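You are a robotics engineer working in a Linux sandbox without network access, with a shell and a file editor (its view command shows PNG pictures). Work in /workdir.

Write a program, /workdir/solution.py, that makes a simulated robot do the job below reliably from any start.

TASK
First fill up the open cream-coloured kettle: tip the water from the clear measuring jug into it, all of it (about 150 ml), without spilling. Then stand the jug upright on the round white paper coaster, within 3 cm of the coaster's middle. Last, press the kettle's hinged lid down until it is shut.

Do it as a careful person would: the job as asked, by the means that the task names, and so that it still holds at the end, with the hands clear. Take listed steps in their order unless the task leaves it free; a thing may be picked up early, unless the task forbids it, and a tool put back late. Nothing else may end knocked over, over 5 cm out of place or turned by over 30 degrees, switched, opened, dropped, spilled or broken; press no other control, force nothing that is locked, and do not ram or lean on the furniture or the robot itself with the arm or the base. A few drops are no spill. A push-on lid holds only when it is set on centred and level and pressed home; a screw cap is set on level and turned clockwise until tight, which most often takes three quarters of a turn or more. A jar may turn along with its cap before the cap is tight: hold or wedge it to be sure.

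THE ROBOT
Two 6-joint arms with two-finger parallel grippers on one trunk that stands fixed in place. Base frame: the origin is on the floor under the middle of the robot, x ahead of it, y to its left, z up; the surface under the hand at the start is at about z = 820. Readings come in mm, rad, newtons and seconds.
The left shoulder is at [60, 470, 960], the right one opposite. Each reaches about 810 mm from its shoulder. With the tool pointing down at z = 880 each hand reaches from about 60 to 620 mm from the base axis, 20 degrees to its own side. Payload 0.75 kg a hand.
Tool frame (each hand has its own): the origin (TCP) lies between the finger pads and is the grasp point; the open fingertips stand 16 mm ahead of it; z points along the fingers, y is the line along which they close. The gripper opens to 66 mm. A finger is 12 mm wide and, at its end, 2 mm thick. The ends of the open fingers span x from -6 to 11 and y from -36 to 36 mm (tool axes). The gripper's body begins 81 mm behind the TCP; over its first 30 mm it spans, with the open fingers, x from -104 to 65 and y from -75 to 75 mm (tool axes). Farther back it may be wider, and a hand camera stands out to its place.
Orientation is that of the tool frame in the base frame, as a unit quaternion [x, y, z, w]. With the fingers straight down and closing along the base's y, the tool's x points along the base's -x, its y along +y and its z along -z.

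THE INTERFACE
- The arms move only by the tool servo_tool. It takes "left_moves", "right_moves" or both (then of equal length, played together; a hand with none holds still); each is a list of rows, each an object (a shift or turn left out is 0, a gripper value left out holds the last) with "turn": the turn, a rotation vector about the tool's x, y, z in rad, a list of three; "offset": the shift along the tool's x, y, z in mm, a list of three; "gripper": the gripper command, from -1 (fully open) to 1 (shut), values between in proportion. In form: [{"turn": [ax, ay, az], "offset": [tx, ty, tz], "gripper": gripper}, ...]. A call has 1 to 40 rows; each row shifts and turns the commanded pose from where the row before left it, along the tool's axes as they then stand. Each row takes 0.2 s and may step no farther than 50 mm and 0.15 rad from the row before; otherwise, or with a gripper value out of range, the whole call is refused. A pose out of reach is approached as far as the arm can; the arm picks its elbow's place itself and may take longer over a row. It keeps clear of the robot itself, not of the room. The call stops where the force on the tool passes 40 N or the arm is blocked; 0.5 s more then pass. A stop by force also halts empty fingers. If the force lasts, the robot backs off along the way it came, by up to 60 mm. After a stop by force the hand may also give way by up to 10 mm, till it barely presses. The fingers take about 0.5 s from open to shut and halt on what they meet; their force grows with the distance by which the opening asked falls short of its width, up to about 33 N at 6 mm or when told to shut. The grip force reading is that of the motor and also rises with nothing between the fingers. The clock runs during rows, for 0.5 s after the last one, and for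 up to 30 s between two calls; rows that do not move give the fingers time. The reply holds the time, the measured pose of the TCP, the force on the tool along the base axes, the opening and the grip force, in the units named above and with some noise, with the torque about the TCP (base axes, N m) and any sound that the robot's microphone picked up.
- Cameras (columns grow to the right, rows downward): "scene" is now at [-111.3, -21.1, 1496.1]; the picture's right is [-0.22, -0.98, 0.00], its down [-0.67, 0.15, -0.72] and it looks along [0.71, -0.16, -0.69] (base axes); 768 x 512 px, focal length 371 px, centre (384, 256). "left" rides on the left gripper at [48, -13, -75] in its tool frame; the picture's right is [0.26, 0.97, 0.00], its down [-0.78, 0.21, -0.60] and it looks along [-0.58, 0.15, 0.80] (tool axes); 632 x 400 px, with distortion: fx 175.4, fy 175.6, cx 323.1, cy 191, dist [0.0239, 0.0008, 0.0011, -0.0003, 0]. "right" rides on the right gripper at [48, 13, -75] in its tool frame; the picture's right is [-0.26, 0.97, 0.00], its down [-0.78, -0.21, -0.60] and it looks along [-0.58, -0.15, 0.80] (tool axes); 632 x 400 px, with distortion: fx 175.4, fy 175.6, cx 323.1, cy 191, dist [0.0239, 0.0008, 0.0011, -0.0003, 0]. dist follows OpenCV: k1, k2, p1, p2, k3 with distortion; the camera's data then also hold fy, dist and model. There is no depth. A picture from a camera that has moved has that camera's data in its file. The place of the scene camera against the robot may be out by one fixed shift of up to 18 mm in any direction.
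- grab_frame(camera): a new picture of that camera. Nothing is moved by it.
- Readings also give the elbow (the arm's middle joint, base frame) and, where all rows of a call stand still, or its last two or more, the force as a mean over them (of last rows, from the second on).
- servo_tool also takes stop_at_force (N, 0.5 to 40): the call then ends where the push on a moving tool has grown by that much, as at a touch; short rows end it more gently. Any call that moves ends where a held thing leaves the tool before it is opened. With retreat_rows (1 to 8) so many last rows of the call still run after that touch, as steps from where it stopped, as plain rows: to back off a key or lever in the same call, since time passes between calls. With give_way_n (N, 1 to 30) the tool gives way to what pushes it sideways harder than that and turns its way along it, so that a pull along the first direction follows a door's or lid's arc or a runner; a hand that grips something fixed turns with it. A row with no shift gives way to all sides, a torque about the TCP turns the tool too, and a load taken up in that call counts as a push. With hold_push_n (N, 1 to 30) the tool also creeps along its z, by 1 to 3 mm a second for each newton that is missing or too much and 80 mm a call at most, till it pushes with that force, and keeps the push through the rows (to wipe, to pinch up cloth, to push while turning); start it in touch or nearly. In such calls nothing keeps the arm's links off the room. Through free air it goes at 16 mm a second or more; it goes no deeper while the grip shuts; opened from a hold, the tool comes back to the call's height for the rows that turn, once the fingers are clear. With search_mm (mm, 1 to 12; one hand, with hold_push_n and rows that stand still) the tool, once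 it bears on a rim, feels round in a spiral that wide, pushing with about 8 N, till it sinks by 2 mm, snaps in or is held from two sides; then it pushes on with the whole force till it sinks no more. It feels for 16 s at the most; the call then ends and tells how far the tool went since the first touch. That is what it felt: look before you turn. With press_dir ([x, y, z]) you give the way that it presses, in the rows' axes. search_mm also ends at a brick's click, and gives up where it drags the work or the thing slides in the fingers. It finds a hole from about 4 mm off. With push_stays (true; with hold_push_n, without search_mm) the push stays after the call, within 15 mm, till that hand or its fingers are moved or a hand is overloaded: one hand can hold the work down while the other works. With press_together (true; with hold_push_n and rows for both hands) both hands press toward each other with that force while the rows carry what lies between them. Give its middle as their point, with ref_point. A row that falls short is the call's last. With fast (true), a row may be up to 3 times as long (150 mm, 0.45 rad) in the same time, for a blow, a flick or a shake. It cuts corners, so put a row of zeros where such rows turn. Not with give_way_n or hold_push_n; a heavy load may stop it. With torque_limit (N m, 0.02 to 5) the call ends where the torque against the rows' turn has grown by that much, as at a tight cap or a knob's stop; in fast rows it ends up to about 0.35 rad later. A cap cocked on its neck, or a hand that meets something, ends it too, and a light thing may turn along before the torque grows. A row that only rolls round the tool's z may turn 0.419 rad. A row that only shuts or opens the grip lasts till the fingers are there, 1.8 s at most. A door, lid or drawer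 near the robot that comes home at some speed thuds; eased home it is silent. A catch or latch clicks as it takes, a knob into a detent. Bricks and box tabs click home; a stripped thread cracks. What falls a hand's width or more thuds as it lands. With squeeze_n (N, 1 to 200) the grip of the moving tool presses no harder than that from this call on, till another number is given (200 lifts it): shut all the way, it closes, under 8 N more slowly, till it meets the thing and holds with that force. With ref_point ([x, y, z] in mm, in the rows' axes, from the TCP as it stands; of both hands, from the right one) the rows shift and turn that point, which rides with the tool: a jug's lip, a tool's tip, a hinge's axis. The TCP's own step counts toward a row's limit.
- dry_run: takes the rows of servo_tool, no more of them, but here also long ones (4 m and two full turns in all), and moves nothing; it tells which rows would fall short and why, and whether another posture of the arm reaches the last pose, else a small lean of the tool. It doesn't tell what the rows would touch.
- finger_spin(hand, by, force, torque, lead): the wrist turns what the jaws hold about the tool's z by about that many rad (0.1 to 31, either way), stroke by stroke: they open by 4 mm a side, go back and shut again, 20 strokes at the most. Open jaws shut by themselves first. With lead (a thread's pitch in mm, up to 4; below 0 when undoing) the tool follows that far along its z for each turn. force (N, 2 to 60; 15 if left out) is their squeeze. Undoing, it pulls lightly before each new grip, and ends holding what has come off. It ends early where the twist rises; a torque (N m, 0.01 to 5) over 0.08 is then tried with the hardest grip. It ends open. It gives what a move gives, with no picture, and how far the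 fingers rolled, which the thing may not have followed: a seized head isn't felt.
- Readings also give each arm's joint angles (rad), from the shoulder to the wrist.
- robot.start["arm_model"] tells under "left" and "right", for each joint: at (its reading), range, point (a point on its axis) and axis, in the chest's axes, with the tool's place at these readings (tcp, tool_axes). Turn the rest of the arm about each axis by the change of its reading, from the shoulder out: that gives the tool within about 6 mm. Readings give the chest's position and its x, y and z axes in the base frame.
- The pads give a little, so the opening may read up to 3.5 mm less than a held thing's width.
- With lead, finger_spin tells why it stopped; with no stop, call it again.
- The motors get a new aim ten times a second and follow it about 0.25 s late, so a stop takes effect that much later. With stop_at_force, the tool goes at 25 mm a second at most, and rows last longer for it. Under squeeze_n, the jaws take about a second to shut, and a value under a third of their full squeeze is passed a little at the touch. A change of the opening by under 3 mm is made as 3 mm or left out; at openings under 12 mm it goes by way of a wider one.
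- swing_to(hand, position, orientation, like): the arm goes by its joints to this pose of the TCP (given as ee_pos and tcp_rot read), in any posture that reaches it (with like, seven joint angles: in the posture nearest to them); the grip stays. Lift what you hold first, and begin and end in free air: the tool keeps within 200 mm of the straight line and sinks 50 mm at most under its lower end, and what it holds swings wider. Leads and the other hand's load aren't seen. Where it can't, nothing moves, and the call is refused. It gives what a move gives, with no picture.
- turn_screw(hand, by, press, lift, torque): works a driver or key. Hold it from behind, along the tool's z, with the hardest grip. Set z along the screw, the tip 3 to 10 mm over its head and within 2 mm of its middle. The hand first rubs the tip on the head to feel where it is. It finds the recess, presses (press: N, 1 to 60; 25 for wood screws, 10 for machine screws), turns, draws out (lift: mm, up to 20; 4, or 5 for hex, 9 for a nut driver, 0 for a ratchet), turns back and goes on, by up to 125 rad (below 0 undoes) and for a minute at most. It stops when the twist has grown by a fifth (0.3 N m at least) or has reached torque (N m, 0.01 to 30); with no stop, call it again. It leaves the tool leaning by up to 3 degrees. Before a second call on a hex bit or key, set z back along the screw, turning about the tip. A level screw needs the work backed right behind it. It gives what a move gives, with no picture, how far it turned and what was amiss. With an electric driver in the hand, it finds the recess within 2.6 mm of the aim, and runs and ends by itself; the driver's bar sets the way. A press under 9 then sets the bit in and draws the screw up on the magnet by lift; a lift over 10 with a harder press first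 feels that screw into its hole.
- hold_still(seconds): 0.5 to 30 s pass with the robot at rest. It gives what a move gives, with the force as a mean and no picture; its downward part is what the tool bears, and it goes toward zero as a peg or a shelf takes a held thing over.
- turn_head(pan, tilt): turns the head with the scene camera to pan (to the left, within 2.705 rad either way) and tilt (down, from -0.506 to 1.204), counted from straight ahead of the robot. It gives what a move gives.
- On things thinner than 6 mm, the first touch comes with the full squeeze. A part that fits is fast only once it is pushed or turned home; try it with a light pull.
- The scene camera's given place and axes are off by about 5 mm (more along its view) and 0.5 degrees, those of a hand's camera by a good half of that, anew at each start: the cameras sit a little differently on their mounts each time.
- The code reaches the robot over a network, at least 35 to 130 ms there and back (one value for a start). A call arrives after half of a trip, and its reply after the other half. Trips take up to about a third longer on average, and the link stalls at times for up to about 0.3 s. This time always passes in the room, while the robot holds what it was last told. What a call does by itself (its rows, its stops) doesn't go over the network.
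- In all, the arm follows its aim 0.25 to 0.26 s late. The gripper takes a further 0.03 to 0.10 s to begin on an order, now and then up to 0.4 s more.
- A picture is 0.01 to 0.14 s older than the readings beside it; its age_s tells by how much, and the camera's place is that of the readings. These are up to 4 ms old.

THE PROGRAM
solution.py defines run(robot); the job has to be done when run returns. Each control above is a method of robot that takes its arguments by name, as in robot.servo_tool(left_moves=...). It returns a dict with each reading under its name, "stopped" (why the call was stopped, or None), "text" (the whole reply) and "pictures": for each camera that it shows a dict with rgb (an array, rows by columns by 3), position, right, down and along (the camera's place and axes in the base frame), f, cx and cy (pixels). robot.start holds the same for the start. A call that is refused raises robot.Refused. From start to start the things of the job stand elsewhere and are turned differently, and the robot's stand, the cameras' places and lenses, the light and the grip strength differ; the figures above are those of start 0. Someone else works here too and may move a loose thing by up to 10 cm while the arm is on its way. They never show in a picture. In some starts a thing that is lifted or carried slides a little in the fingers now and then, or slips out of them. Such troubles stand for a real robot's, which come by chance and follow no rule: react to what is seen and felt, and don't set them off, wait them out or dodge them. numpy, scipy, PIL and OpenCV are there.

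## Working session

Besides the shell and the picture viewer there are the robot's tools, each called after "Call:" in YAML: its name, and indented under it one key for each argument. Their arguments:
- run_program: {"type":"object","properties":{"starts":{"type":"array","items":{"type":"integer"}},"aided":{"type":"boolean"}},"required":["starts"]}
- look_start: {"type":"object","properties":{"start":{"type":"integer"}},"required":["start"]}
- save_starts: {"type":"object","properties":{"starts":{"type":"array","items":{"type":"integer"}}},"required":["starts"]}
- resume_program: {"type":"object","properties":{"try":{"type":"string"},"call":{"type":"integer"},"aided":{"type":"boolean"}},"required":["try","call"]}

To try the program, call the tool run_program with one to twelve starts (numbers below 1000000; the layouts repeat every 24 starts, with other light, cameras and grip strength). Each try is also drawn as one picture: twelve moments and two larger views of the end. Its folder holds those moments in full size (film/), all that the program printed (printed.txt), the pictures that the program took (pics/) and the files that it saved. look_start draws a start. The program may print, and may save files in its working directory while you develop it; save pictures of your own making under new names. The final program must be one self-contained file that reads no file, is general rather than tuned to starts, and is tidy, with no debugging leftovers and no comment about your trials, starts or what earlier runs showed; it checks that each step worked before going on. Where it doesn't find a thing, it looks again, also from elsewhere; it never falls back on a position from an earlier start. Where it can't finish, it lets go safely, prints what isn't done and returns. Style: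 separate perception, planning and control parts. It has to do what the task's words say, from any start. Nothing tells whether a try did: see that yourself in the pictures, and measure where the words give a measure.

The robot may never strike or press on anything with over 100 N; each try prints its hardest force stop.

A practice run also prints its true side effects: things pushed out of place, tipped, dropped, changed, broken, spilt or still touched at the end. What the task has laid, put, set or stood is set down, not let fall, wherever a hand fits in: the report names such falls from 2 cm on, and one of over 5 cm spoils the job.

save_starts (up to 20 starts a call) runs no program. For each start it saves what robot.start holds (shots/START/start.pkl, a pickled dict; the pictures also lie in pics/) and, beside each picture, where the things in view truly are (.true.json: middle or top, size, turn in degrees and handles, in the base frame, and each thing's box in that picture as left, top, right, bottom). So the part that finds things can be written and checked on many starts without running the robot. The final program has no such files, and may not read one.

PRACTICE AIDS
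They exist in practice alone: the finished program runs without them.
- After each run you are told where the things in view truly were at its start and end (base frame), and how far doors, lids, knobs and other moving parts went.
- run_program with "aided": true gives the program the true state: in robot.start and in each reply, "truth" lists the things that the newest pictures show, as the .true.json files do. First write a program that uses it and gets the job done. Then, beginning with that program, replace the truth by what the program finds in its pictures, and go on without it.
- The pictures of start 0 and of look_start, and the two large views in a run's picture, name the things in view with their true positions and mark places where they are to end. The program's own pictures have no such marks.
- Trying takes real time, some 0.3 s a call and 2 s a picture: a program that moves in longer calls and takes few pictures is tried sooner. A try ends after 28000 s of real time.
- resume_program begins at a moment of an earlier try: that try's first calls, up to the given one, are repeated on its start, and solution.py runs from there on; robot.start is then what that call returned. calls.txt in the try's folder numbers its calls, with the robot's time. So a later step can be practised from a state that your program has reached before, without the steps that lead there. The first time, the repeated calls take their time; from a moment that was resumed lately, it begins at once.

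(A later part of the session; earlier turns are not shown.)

Call:
run_program:
  starts: [6,15,16,17,18,19,20,21,22,23]
  aided: true

```text
start 6: the program ran to its end; ended at 175 s after 110 calls; force stops 0; side effects: none; picture: runs/013_start6/film.png
truly, at the start (base frame, mm): measuring jug middle [423.0, 180.0, 892.0], turned -90.0 degrees; kettle middle [373.0, -79.0, 918.0], turned -47.0 degrees; kettle lid middle [388.0, -94.0, 1076.0], turned to 81.8 degrees (shut 0.0, open 82.0); cleaning cloth middle [397.0, 398.0, 823.0], its own corners [[287.0, 513.0, 823.0], [281.0, 295.0, 823.0], [501.0, 288.0, 823.0], [507.0, 506.0, 823.0]], 100% lying open; mirror cloth middle [397.0, 658.0, 823.0], its own corners [[287.0, 773.0, 823.0], [280.0, 556.0, 823.0], [500.0, 548.0, 823.0], [507.0, 765.0, 823.0]], 100% lying open; mug middle [580.0, 490.0, 867.0], turned -20.0 degrees; kettle switch middle [319.0, -163.0, 842.0], turned to 0.0 degrees (shut 0.0, open 14.0)
truly, at the end (base frame, mm): measuring jug middle [590.0, 320.0, 893.0], turned -169.0 degrees; kettle middle [373.0, -79.0, 918.0], turned -47.0 degrees; right coaster top [595.0, 317.0, 820.0], turned 2.0 degrees; kettle lid middle [354.0, -58.0, 1019.0], turned to -0.0 degrees (shut 0.0, open 82.0); cleaning cloth middle [397.0, 398.0, 823.0], its own corners [[287.0, 513.0, 823.0], [281.0, 295.0, 823.0], [501.0, 288.0, 823.0], [507.0, 506.0, 823.0]], 100% lying open; mirror cloth middle [397.0, 658.0, 823.0], its own corners [[287.0, 773.0, 823.0], [280.0, 556.0, 823.0], [500.0, 548.0, 823.0], [507.0, 765.0, 823.0]], 100% lying open; mug middle [580.0, 490.0, 867.0], turned -20.0 degrees; kettle switch middle [319.0, -163.0, 842.0], turned to 0.0 degrees (shut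 0.0, open 14.0)
truly, parts that move: kettle lid turns from 0 (shut) to 82 (open) degrees: 81.8 at the start, -0 to 81.8 on the way, -0 at the end; kettle switch turns from 0 (shut) to 14 (open) degrees: 0 at the start, 0 to 0 on the way, 0 at the end; top linen drawer slides from 0 (shut) to 360 (open) mm: 0 at the start, 0 to 0 on the way, 0 at the end; small spray bottle trigger turns from 0 (shut) to 20 (open) degrees: -0 at the start, -0 to -0 on the way, -0 at the end; make-up mirror turns from 0 (shut) to 35 (open) degrees: -0 at the start, -0 to -0 on the way, -0 at the end; hair dryer switch slides from 0 (shut) to 16 (open) mm: -0 at the start, -0 to -0 on the way, -0 at the end; make-up mirror arm turns from 0 (shut) to 60 (open) degrees: 60 at the start, 60 to 60 on the way, 60 at the end
Done: fill the kettle
Done: stand the jug on the coaster
Done: shut the lid
Done: see that the jug is still on the coaster

start 15: the program ran to its end; ended at 129 s after 75 calls; force stops 0; side effects: none; picture: runs/013_start15/film.png
truly, at the start (base frame, mm): measuring jug middle [310.0, 208.0, 892.0], turned -90.0 degrees; kettle middle [374.0, -128.0, 918.0], turned -60.0 degrees; right coaster top [595.0, 344.0, 820.0], turned -65.0 degrees; kettle lid middle [385.0, -147.0, 1076.0], turned to 81.8 degrees (shut 0.0, open 82.0); cleaning cloth middle [397.0, 448.0, 823.0], its own corners [[287.0, 563.0, 823.0], [281.0, 345.0, 823.0], [501.0, 338.0, 823.0], [507.0, 556.0, 823.0]], 100% lying open; make-up mirror arm middle [482.0, 732.0, 1380.0], turned to 60.0 degrees (shut 0.0, open 60.0); mug middle [580.0, 540.0, 867.0], turned -20.0 degrees; kettle switch middle [303.0, -198.0, 842.0], turned to 0.0 degrees (shut 0.0, open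 14.0); mirror cloth middle [397.0, 708.0, 823.0], its own corners [[287.0, 823.0, 823.0], [280.0, 606.0, 823.0], [500.0, 598.0, 823.0], [507.0, 815.0, 823.0]], 100% lying open
truly, at the end (base frame, mm): measuring jug middle [591.0, 344.0, 893.0], turned -171.0 degrees; kettle middle [374.0, -128.0, 918.0], turned -60.0 degrees; kettle lid middle [360.0, -104.0, 1019.0], turned to -0.0 degrees (shut 0.0, open 82.0); cleaning cloth middle [397.0, 448.0, 823.0], its own corners [[287.0, 563.0, 823.0], [281.0, 345.0, 823.0], [501.0, 338.0, 823.0], [507.0, 556.0, 823.0]], 100% lying open; make-up mirror arm middle [482.0, 732.0, 1380.0], turned to 60.0 degrees (shut 0.0, open 60.0); mug middle [580.0, 540.0, 867.0], turned -20.0 degrees; kettle switch middle [303.0, -198.0, 842.0], turned to 0.0 degrees (shut 0.0, open 14.0); mirror cloth middle [397.0, 708.0, 823.0], its own corners [[287.0, 823.0, 823.0], [280.0, 606.0, 823.0], [500.0, 598.0, 823.0], [507.0, 815.0, 823.0]], 100% lying open
truly, parts that move: kettle lid turns from 0 (shut) to 82 (open) degrees: 81.8 at the start, -0 to 81.8 on the way, -0 at the end; make-up mirror arm turns from 0 (shut) to 60 (open) degrees: 60 at the start, 60 to 60 on the way, 60 at the end; kettle switch turns from 0 (shut) to 14 (open) degrees: 0 at the start, 0 to 0 on the way, 0 at the end; top linen drawer slides from 0 (shut) to 360 (open) mm: 0 at the start, 0 to 0 on the way, 0 at the end; small spray bottle trigger turns from 0 (shut) to 20 (open) degrees: -0 at the start, -0 to -0 on the way, -0 at the end
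Done: fill the kettle
Done: stand the jug on the coaster
Done: shut the lid
Done: see that the jug is still on the coaster

start 16: the program ran to its end; ended at 165 s after 103 calls; force stops 0; side effects: none; picture: runs/013_start16/film.png
truly, at the start (base frame, mm): measuring jug middle [300.0, 146.0, 892.0], turned -90.0 degrees; kettle middle [416.0, -77.0, 918.0], turned 97.0 degrees; right coaster top [624.0, 272.0, 820.0], turned 76.0 degrees; kettle lid middle [413.0, -55.0, 1076.0], turned to 81.8 degrees (shut 0.0, open 82.0); cleaning cloth middle [347.0, 398.0, 823.0], its own corners [[237.0, 513.0, 823.0], [231.0, 295.0, 823.0], [451.0, 288.0, 823.0], [457.0, 506.0, 823.0]], 100% lying open; mug middle [530.0, 490.0, 867.0], turned -20.0 degrees; mirror cloth middle [347.0, 658.0, 823.0], its own corners [[237.0, 773.0, 823.0], [230.0, 556.0, 823.0], [450.0, 548.0, 823.0], [457.0, 765.0, 823.0]], 100% lying open; spent reed middle [650.0, -452.0, 917.0], turned -90.0 degrees
truly, at the end (base frame, mm): measuring jug middle [614.0, 268.0, 893.0], turned -140.0 degrees; kettle middle [416.0, -77.0, 918.0], turned 97.0 degrees; kettle lid middle [419.0, -105.0, 1019.0], turned to -0.0 degrees (shut 0.0, open 82.0); cleaning cloth middle [347.0, 398.0, 823.0], its own corners [[237.0, 513.0, 823.0], [231.0, 295.0, 823.0], [451.0, 288.0, 823.0], [457.0, 506.0, 823.0]], 100% lying open; mug middle [530.0, 490.0, 867.0], turned -20.0 degrees; mirror cloth middle [347.0, 658.0, 823.0], its own corners [[237.0, 773.0, 823.0], [230.0, 556.0, 823.0], [450.0, 548.0, 823.0], [457.0, 765.0, 823.0]], 100% lying open; spent reed middle [650.0, -452.0, 917.0], turned -90.0 degrees
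truly, parts that move: kettle lid turns from 0 (shut) to 82 (open) degrees: 81.8 at the start, -0 to 81.8 on the way, -0 at the end; kettle switch turns from 0 (shut) to 14 (open) degrees: 0 at the start, 0 to 0 on the way, 0 at the end; make-up mirror arm turns from 0 (shut) to 60 (open) degrees: 60 at the start, 60 to 60 on the way, 60 at the end; make-up mirror turns from 0 (shut) to 35 (open) degrees: -0 at the start, -0 to -0 on the way, -0 at the end; top linen drawer slides from 0 (shut) to 360 (open) mm: 0 at the start, 0 to 0 on the way, 0 at the end; small spray bottle trigger turns from 0 (shut) to 20 (open) degrees: -0 at the start, -0 to -0 on the way, -0 at the end; hair dryer switch slides from 0 (shut) to 16 (open) mm: -0 at the start, -0 to -0 on the way, -0 at the end
Done: fill the kettle
Done: stand the jug on the coaster
Done: shut the lid
Done: see that the jug is still on the coaster

start 17: the program ran to its end; ended at 125 s after 74 calls; force stops 0; side effects: none; picture: runs/013_start17/film.png
truly, at the start (base frame, mm): measuring jug middle [324.0, 157.0, 892.0], turned -90.0 degrees; kettle middle [394.0, -77.0, 918.0], turned -56.0 degrees; right coaster top [495.0, 175.0, 820.0], turned -113.0 degrees; kettle lid middle [406.0, -95.0, 1076.0], turned to 81.8 degrees (shut 0.0, open 82.0); cleaning cloth middle [347.0, 398.0, 823.0], its own corners [[237.0, 513.0, 823.0], [231.0, 295.0, 823.0], [451.0, 288.0, 823.0], [457.0, 506.0, 823.0]], 100% lying open; mug middle [530.0, 490.0, 867.0], turned -20.0 degrees; mirror cloth middle [347.0, 658.0, 823.0], its own corners [[237.0, 773.0, 823.0], [230.0, 556.0, 823.0], [450.0, 548.0, 823.0], [457.0, 765.0, 823.0]], 100% lying open; spent reed middle [650.0, -452.0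, 917.0], turned -90.0 degrees; kettle switch middle [327.0, -151.0, 842.0], turned to 0.0 degrees (shut 0.0, open 14.0)
truly, at the end (base frame, mm): measuring jug middle [492.0, 175.0, 893.0], turned 180.0 degrees; kettle middle [394.0, -77.0, 918.0], turned -56.0 degrees; right coaster top [495.0, 175.0, 820.0], turned -114.0 degrees; kettle lid middle [378.0, -54.0, 1019.0], turned to -0.0 degrees (shut 0.0, open 82.0); cleaning cloth middle [347.0, 398.0, 823.0], its own corners [[237.0, 513.0, 823.0], [231.0, 295.0, 823.0], [451.0, 288.0, 823.0], [457.0, 506.0, 823.0]], 100% lying open; mug middle [530.0, 490.0, 867.0], turned -20.0 degrees; mirror cloth middle [347.0, 658.0, 823.0], its own corners [[237.0, 773.0, 823.0], [230.0, 556.0, 823.0], [450.0, 548.0, 823.0], [457.0, 765.0, 823.0]], 100% lying open; spent reed middle [650.0, -452.0, 917.0], turned -90.0 degrees; kettle switch middle [327.0, -151.0, 842.0], turned to 0.0 degrees (shut 0.0, open 14.0)
truly, parts that move: kettle lid turns from 0 (shut) to 82 (open) degrees: 81.8 at the start, -0 to 81.8 on the way, -0 at the end; kettle switch turns from 0 (shut) to 14 (open) degrees: 0 at the start, 0 to 0 on the way, 0 at the end; top linen drawer slides from 0 (shut) to 360 (open) mm: 0 at the start, 0 to 0 on the way, 0 at the end; small spray bottle trigger turns from 0 (shut) to 20 (open) degrees: -0 at the start, -0 to -0 on the way, -0 at the end; make-up mirror turns from 0 (shut) to 35 (open) degrees: -0 at the start, -0 to -0 on the way, -0 at the end; hair dryer switch slides from 0 (shut) to 16 (open) mm: -0 at the start, -0 to -0 on the way, -0 at the end
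Done: fill the kettle
Done: stand the jug on the coaster
Done: shut the lid
Done: see that the jug is still on the coaster

start 18: the program ran to its end; ended at 171 s after 102 calls; force stops 0; side effects: none; picture: runs/013_start18/film.png
truly, at the start (base frame, mm): measuring jug middle [422.0, 127.0, 892.0], turned -90.0 degrees; kettle middle [358.0, -115.0, 918.0], turned -61.0 degrees; right coaster top [570.0, 162.0, 820.0], turned -18.0 degrees; kettle lid middle [369.0, -133.0, 1076.0], turned to 81.8 degrees (shut 0.0, open 82.0); cleaning cloth middle [397.0, 348.0, 823.0], its own corners [[287.0, 463.0, 823.0], [281.0, 245.0, 823.0], [501.0, 238.0, 823.0], [507.0, 456.0, 823.0]], 100% lying open; mirror cloth middle [397.0, 608.0, 823.0], its own corners [[287.0, 723.0, 823.0], [280.0, 506.0, 823.0], [500.0, 498.0, 823.0], [507.0, 715.0, 823.0]], 100% lying open; mug middle [580.0, 440.0, 867.0], turned -20.0 degrees; kettle switch middle [285.0, -182.0, 842.0], turned to 0.0 degrees (shut 0.0, open 14.0)
truly, at the end (base frame, mm): measuring jug middle [562.0, 164.0, 893.0], turned 180.0 degrees; kettle middle [358.0, -115.0, 918.0], turned -61.0 degrees; kettle lid middle [345.0, -90.0, 1019.0], turned to -0.0 degrees (shut 0.0, open 82.0); cleaning cloth middle [397.0, 348.0, 823.0], its own corners [[287.0, 463.0, 823.0], [281.0, 245.0, 823.0], [501.0, 238.0, 823.0], [507.0, 456.0, 823.0]], 100% lying open; mirror cloth middle [397.0, 608.0, 823.0], its own corners [[287.0, 723.0, 823.0], [280.0, 506.0, 823.0], [500.0, 498.0, 823.0], [507.0, 715.0, 823.0]], 100% lying open; mug middle [580.0, 440.0, 867.0], turned -20.0 degrees; kettle switch middle [285.0, -182.0, 842.0], turned to 0.0 degrees (shut 0.0, open 14.0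)
truly, parts that move: kettle lid turns from 0 (shut) to 82 (open) degrees: 81.8 at the start, -0 to 81.8 on the way, -0 at the end; kettle switch turns from 0 (shut) to 14 (open) degrees: 0 at the start, 0 to 0 on the way, 0 at the end; top linen drawer slides from 0 (shut) to 360 (open) mm: 0 at the start, 0 to 0 on the way, 0 at the end; small spray bottle trigger turns from 0 (shut) to 20 (open) degrees: -0 at the start, -0 to -0 on the way, -0 at the end; make-up mirror turns from 0 (shut) to 35 (open) degrees: -0 at the start, -0 to -0 on the way, -0 at the end; hair dryer switch slides from 0 (shut) to 16 (open) mm: -0 at the start, -0 to -0 on the way, -0 at the end; make-up mirror arm turns from 0 (shut) to 60 (open) degrees: 60 at the start, 60 to 60 on the way, 60 at the end
Done: fill the kettle
Done: stand the jug on the coaster
Done: shut the lid
Done: see that the jug is still on the coaster

start 19: the program ran to its end; ended at 297 s after 178 calls; force stops 4, the hardest at 40 N; side effects: none; picture: runs/013_start19/film.png
truly, at the start (base frame, mm): measuring jug middle [492.0, 191.0, 892.0], turned -90.0 degrees; kettle middle [456.0, -77.0, 918.0], turned 131.0 degrees; kettle lid middle [442.0, -61.0, 1076.0], turned to 81.8 degrees (shut 0.0, open 82.0); cleaning cloth middle [447.0, 398.0, 823.0], its own corners [[337.0, 513.0, 823.0], [331.0, 295.0, 823.0], [551.0, 288.0, 823.0], [557.0, 506.0, 823.0]], 100% lying open; mirror cloth middle [447.0, 658.0, 823.0], its own corners [[337.0, 773.0, 823.0], [330.0, 556.0, 823.0], [550.0, 548.0, 823.0], [557.0, 765.0, 823.0]], 100% lying open; mug middle [630.0, 490.0, 867.0], turned -20.0 degrees
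truly, at the end (base frame, mm): measuring jug middle [659.0, 186.0, 893.0], turned -87.0 degrees; kettle middle [456.0, -77.0, 918.0], turned 131.0 degrees; right coaster top [654.0, 187.0, 820.0], turned 15.0 degrees; kettle lid middle [474.0, -99.0, 1019.0], turned to -0.0 degrees (shut 0.0, open 82.0); cleaning cloth middle [447.0, 398.0, 823.0], its own corners [[337.0, 513.0, 823.0], [331.0, 295.0, 823.0], [551.0, 288.0, 823.0], [557.0, 506.0, 823.0]], 100% lying open; mirror cloth middle [447.0, 658.0, 823.0], its own corners [[337.0, 773.0, 823.0], [330.0, 556.0, 823.0], [550.0, 548.0, 823.0], [557.0, 765.0, 823.0]], 100% lying open; mug middle [630.0, 490.0, 867.0], turned -20.0 degrees
truly, parts that move: kettle lid turns from 0 (shut) to 82 (open) degrees: 81.8 at the start, -0 to 81.8 on the way, -0 at the end; kettle switch turns from 0 (shut) to 14 (open) degrees: 0 at the start, 0 to 0 on the way, 0 at the end; top linen drawer slides from 0 (shut) to 360 (open) mm: 0 at the start, 0 to 0 on the way, 0 at the end; make-up mirror arm turns from 0 (shut) to 60 (open) degrees: 60 at the start, 60 to 60 on the way, 60 at the end; small spray bottle trigger turns from 0 (shut) to 20 (open) degrees: -0 at the start, -0 to -0 on the way, -0 at the end; hair dryer switch slides from 0 (shut) to 16 (open) mm: -0 at the start, -0 to -0 on the way, -0 at the end
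Trouble: the things do not stay where they are
Trouble: the things do not stay where they are
Trouble: stopped in row 4 (right hand): the force on the tool passed its limit at 40 N (the readings are from after the stop); the commanded pose is now the measured one
Trouble: stopped in row 4 (right hand): the force on the tool passed its limit at 40 N (the readings are from after the stop); the commanded pose is now the measured one
Trouble: stopped in row 4 (right hand): the force on the tool passed its limit at 40 N (the readings are from after the stop); the commanded pose is now the measured one
Trouble: stopped in row 4 (right hand): the force on the tool passed its limit at 40 N (the readings are from after the stop); the commanded pose is now the measured one
Done: fill the kettle
Done: stand the jug on the coaster
Done: shut the lid
Done: see that the jug is still on the coaster

start 20: the program ran to its end; ended at 132 s after 77 calls; force stops 0; side effects: none; picture: runs/013_start20/film.png
truly, at the start (base frame, mm): measuring jug middle [369.0, 184.0, 892.0], turned -90.0 degrees; kettle middle [386.0, -123.0, 918.0], turned -15.0 degrees; right coaster top [602.0, 335.0, 820.0], turned -54.0 degrees; kettle lid middle [408.0, -128.0, 1076.0], turned to 81.8 degrees (shut 0.0, open 82.0); cleaning cloth middle [347.0, 398.0, 823.0], its own corners [[237.0, 513.0, 823.0], [231.0, 295.0, 823.0], [451.0, 288.0, 823.0], [457.0, 506.0, 823.0]], 100% lying open; mug middle [530.0, 490.0, 867.0], turned -20.0 degrees; mirror cloth middle [347.0, 658.0, 823.0], its own corners [[237.0, 773.0, 823.0], [230.0, 556.0, 823.0], [450.0, 548.0, 823.0], [457.0, 765.0, 823.0]], 100% lying open; kettle switch middle [385.0, -223.0, 842.0], turned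 to 0.0 degrees (shut 0.0, open 14.0); spent reed middle [650.0, -452.0, 917.0], turned -90.0 degrees
truly, at the end (base frame, mm): measuring jug middle [596.0, 321.0, 893.0], turned -135.0 degrees; kettle middle [386.0, -123.0, 918.0], turned -15.0 degrees; right coaster top [605.0, 334.0, 820.0], turned -53.0 degrees; kettle lid middle [359.0, -115.0, 1019.0], turned to -0.0 degrees (shut 0.0, open 82.0); cleaning cloth middle [347.0, 398.0, 823.0], its own corners [[237.0, 513.0, 823.0], [231.0, 295.0, 823.0], [451.0, 288.0, 823.0], [457.0, 506.0, 823.0]], 100% lying open; mug middle [530.0, 490.0, 867.0], turned -20.0 degrees; mirror cloth middle [347.0, 658.0, 823.0], its own corners [[237.0, 773.0, 823.0], [230.0, 556.0, 823.0], [450.0, 548.0, 823.0], [457.0, 765.0, 823.0]], 100% lying open; kettle switch middle [385.0, -223.0, 842.0], turned to 0.0 degrees (shut 0.0, open 14.0); spent reed middle [650.0, -452.0, 917.0], turned -90.0 degrees
truly, parts that move: kettle lid turns from 0 (shut) to 82 (open) degrees: 81.8 at the start, -0 to 81.8 on the way, -0 at the end; kettle switch turns from 0 (shut) to 14 (open) degrees: 0 at the start, 0 to 0 on the way, 0 at the end; top linen drawer slides from 0 (shut) to 360 (open) mm: 0 at the start, 0 to 0 on the way, 0 at the end; small spray bottle trigger turns from 0 (shut) to 20 (open) degrees: -0 at the start, -0 to -0 on the way, -0 at the end; hair dryer switch slides from 0 (shut) to 16 (open) mm: -0 at the start, -0 to -0 on the way, -0 at the end; make-up mirror arm turns from 0 (shut) to 60 (open) degrees: 60 at the start, 60 to 60 on the way, 60 at the end; make-up mirror turns from 0 (shut) to 35 (open) degrees: -0 at the start, -0 to -0 on the way, -0 at the end
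Done: fill the kettle
Done: stand the jug on the coaster
Done: shut the lid
Done: see that the jug is still on the coaster

start 21: the program ran to its end; ended at 180 s after 106 calls; force stops 1, the hardest at 40 N; side effects: none; picture: runs/013_start21/film.png
truly, at the start (base frame, mm): measuring jug middle [490.0, 100.0, 892.0], turned -90.0 degrees; kettle middle [419.0, -171.0, 918.0], turned 45.0 degrees; right coaster top [625.0, 280.0, 820.0], turned -20.0 degrees; kettle lid middle [434.0, -155.0, 1076.0], turned to 81.8 degrees (shut 0.0, open 82.0); make-up mirror arm middle [482.0, 632.0, 1380.0], turned to 60.0 degrees (shut 0.0, open 60.0); cleaning cloth middle [397.0, 348.0, 823.0], its own corners [[287.0, 463.0, 823.0], [281.0, 245.0, 823.0], [501.0, 238.0, 823.0], [507.0, 456.0, 823.0]], 100% lying open; mirror cloth middle [397.0, 608.0, 823.0], its own corners [[287.0, 723.0, 823.0], [280.0, 506.0, 823.0], [500.0, 498.0, 823.0], [507.0, 715.0, 823.0]], 100% lying open; mug middle [580.0, 440.0, 867.0], turned -20.0 degrees; make-up mirror middle [533.0, 602.0, 1480.0], turned to -0.0 degrees (shut 0.0, open 35.0)
truly, at the end (base frame, mm): measuring jug middle [618.0, 282.0, 893.0], turned -89.0 degrees; kettle middle [419.0, -171.0, 918.0], turned 45.0 degrees; kettle lid middle [399.0, -190.0, 1019.0], turned to -0.0 degrees (shut 0.0, open 82.0); make-up mirror arm middle [482.0, 632.0, 1380.0], turned to 60.0 degrees (shut 0.0, open 60.0); cleaning cloth middle [397.0, 348.0, 823.0], its own corners [[287.0, 463.0, 823.0], [281.0, 245.0, 823.0], [501.0, 238.0, 823.0], [507.0, 456.0, 823.0]], 100% lying open; mirror cloth middle [397.0, 608.0, 823.0], its own corners [[287.0, 723.0, 823.0], [280.0, 506.0,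 823.0], [500.0, 498.0, 823.0], [507.0, 715.0, 823.0]], 100% lying open; mug middle [580.0, 440.0, 867.0], turned -20.0 degrees; make-up mirror middle [533.0, 602.0, 1480.0], turned to -0.0 degrees (shut 0.0, open 35.0)
truly, parts that move: kettle lid turns from 0 (shut) to 82 (open) degrees: 81.8 at the start, -0 to 81.8 on the way, -0 at the end; make-up mirror arm turns from 0 (shut) to 60 (open) degrees: 60 at the start, 60 to 60 on the way, 60 at the end; make-up mirror turns from 0 (shut) to 35 (open) degrees: -0 at the start, -0 to -0 on the way, -0 at the end; kettle switch turns from 0 (shut) to 14 (open) degrees: 0 at the start, 0 to 0 on the way, 0 at the end; top linen drawer slides from 0 (shut) to 360 (open) mm: 0 at the start, 0 to 0 on the way, 0 at the end; small spray bottle trigger turns from 0 (shut) to 20 (open) degrees: -0 at the start, -0 to -0 on the way, -0 at the end; hair dryer switch slides from 0 (shut) to 16 (open) mm: -0 at the start, -0 to -0 on the way, -0 at the end
Trouble: stopped in row 7 (right hand): the force on the tool passed its limit at 40 N (the readings are from after the stop); the commanded pose is now the measured one
Done: fill the kettle
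Done: stand the jug on the coaster
Done: shut the lid
Done: see that the jug is still on the coaster

start 22: the program ran to its end; ended at 265 s after 110 calls; force stops 0; side effects: none; picture: runs/013_start22/film.png
truly, at the start (base frame, mm): measuring jug middle [277.0, 132.0, 892.0], turned -90.0 degrees; kettle middle [403.0, -117.0, 918.0], turned 75.0 degrees; right coaster top [482.0, 206.0, 820.0], turned -56.0 degrees; kettle lid middle [409.0, -96.0, 1076.0], turned to 81.8 degrees (shut 0.0, open 82.0); make-up mirror arm middle [432.0, 682.0, 1380.0], turned to 60.0 degrees (shut 0.0, open 60.0); cleaning cloth middle [347.0, 398.0, 823.0], its own corners [[237.0, 513.0, 823.0], [231.0, 295.0, 823.0], [451.0, 288.0, 823.0], [457.0, 506.0, 823.0]], 100% lying open; mug middle [530.0, 490.0, 867.0], turned -20.0 degrees; mirror cloth middle [347.0, 658.0, 823.0], its own corners [[237.0, 773.0, 823.0], [230.0, 556.0, 823.0], [450.0, 548.0, 823.0], [457.0, 765.0, 823.0]], 100% lying open; spent reed middle [650.0, -452.0, 917.0], turned -90.0 degrees
truly, at the end (base frame, mm): measuring jug middle [334.0, 119.0, 892.0], turned -72.0 degrees; kettle middle [406.0, -115.0, 918.0], turned 72.0 degrees; right coaster top [482.0, 206.0, 820.0], turned -56.0 degrees; kettle lid middle [397.0, -142.0, 1022.0], turned to 2.8 degrees (shut 0.0, open 82.0); make-up mirror arm middle [432.0, 682.0, 1380.0], turned to 60.0 degrees (shut 0.0, open 60.0); cleaning cloth middle [347.0, 398.0, 823.0], its own corners [[237.0, 513.0, 823.0], [231.0, 295.0, 823.0], [451.0, 288.0, 823.0], [457.0, 506.0, 823.0]], 100% lying open; mug middle [530.0, 490.0, 867.0], turned -20.0 degrees; mirror cloth middle [347.0, 658.0, 823.0], its own corners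 [[237.0, 773.0, 823.0], [230.0, 556.0, 823.0], [450.0, 548.0, 823.0], [457.0, 765.0, 823.0]], 100% lying open; make-up mirror middle [483.0, 652.0, 1480.0], turned to -0.0 degrees (shut 0.0, open 35.0); spent reed middle [650.0, -452.0, 917.0], turned -90.0 degrees
truly, parts that move: kettle lid turns from 0 (shut) to 82 (open) degrees: 81.8 at the start, 2.8 to 81.9 on the way, 2.8 at the end; make-up mirror arm turns from 0 (shut) to 60 (open) degrees: 60 at the start, 60 to 60 on the way, 60 at the end; make-up mirror turns from 0 (shut) to 35 (open) degrees: -0 at the start, -0 to -0 on the way, -0 at the end; kettle switch turns from 0 (shut) to 14 (open) degrees: 0 at the start, 0 to 0 on the way, 0 at the end
Trouble: the right hand's camera does not show what it should
Trouble: the right hand's camera does not show what it should
Trouble: stopped in row 7 (left hand): the held thing left the tool; the commanded pose is now the measured one
Trouble: the fingers have missed their hold on the jug
Trouble: the right hand's camera does not show what it should
Trouble: the right hand's camera does not show what it should
Trouble: the right hand's camera does not show what it should
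Not done: fill the kettle; stand the jug on the coaster; shut the lid; see that the jug is still on the coaster

start 23: the program ran to its end; ended at 175 s after 109 calls; force stops 0; side effects: none; picture: runs/013_start23/film.png
truly, at the start (base frame, mm): measuring jug middle [407.0, 139.0, 892.0], turned -90.0 degrees; kettle middle [390.0, -128.0, 918.0], turned 109.0 degrees; kettle lid middle [382.0, -108.0, 1076.0], turned to 81.8 degrees (shut 0.0, open 82.0); cleaning cloth middle [397.0, 348.0, 823.0], its own corners [[287.0, 463.0, 823.0], [281.0, 245.0, 823.0], [501.0, 238.0, 823.0], [507.0, 456.0, 823.0]], 100% lying open; mirror cloth middle [397.0, 608.0, 823.0], its own corners [[287.0, 723.0, 823.0], [280.0, 506.0, 823.0], [500.0, 498.0, 823.0], [507.0, 715.0, 823.0]], 100% lying open; mug middle [580.0, 440.0, 867.0], turned -20.0 degrees
truly, at the end (base frame, mm): measuring jug middle [544.0, 140.0, 893.0], turned -93.0 degrees; kettle middle [390.0, -128.0, 918.0], turned 109.0 degrees; kettle lid middle [398.0, -155.0, 1019.0], turned to -0.0 degrees (shut 0.0, open 82.0); cleaning cloth middle [397.0, 348.0, 823.0], its own corners [[287.0, 463.0, 823.0], [281.0, 245.0, 823.0], [501.0, 238.0, 823.0], [507.0, 456.0, 823.0]], 100% lying open; mirror cloth middle [397.0, 608.0, 823.0], its own corners [[287.0, 723.0, 823.0], [280.0, 506.0, 823.0], [500.0, 498.0, 823.0], [507.0, 715.0, 823.0]], 100% lying open; mug middle [580.0, 440.0, 867.0], turned -20.0 degrees
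truly, parts that move: kettle lid turns from 0 (shut) to 82 (open) degrees: 81.8 at the start, -0 to 81.8 on the way, -0 at the end; kettle switch turns from 0 (shut) to 14 (open) degrees: 0 at the start, 0 to 0 on the way, 0 at the end; top linen drawer slides from 0 (shut) to 360 (open) mm: 0 at the start, 0 to 0 on the way, 0 at the end; make-up mirror arm turns from 0 (shut) to 60 (open) degrees: 60 at the start, 60 to 60 on the way, 60 at the end; make-up mirror turns from 0 (shut) to 35 (open) degrees: -0 at the start, -0 to -0 on the way, -0 at the end; small spray bottle trigger turns from 0 (shut) to 20 (open) degrees: -0 at the start, -0 to -0 on the way, -0 at the end; hair dryer switch slides from 0 (shut) to 16 (open) mm: -0 at the start, -0 to -0 on the way, -0 at the end
Done: fill the kettle
Done: stand the jug on the coaster
Done: shut the lid
Done: see that the jug is still on the coaster
```

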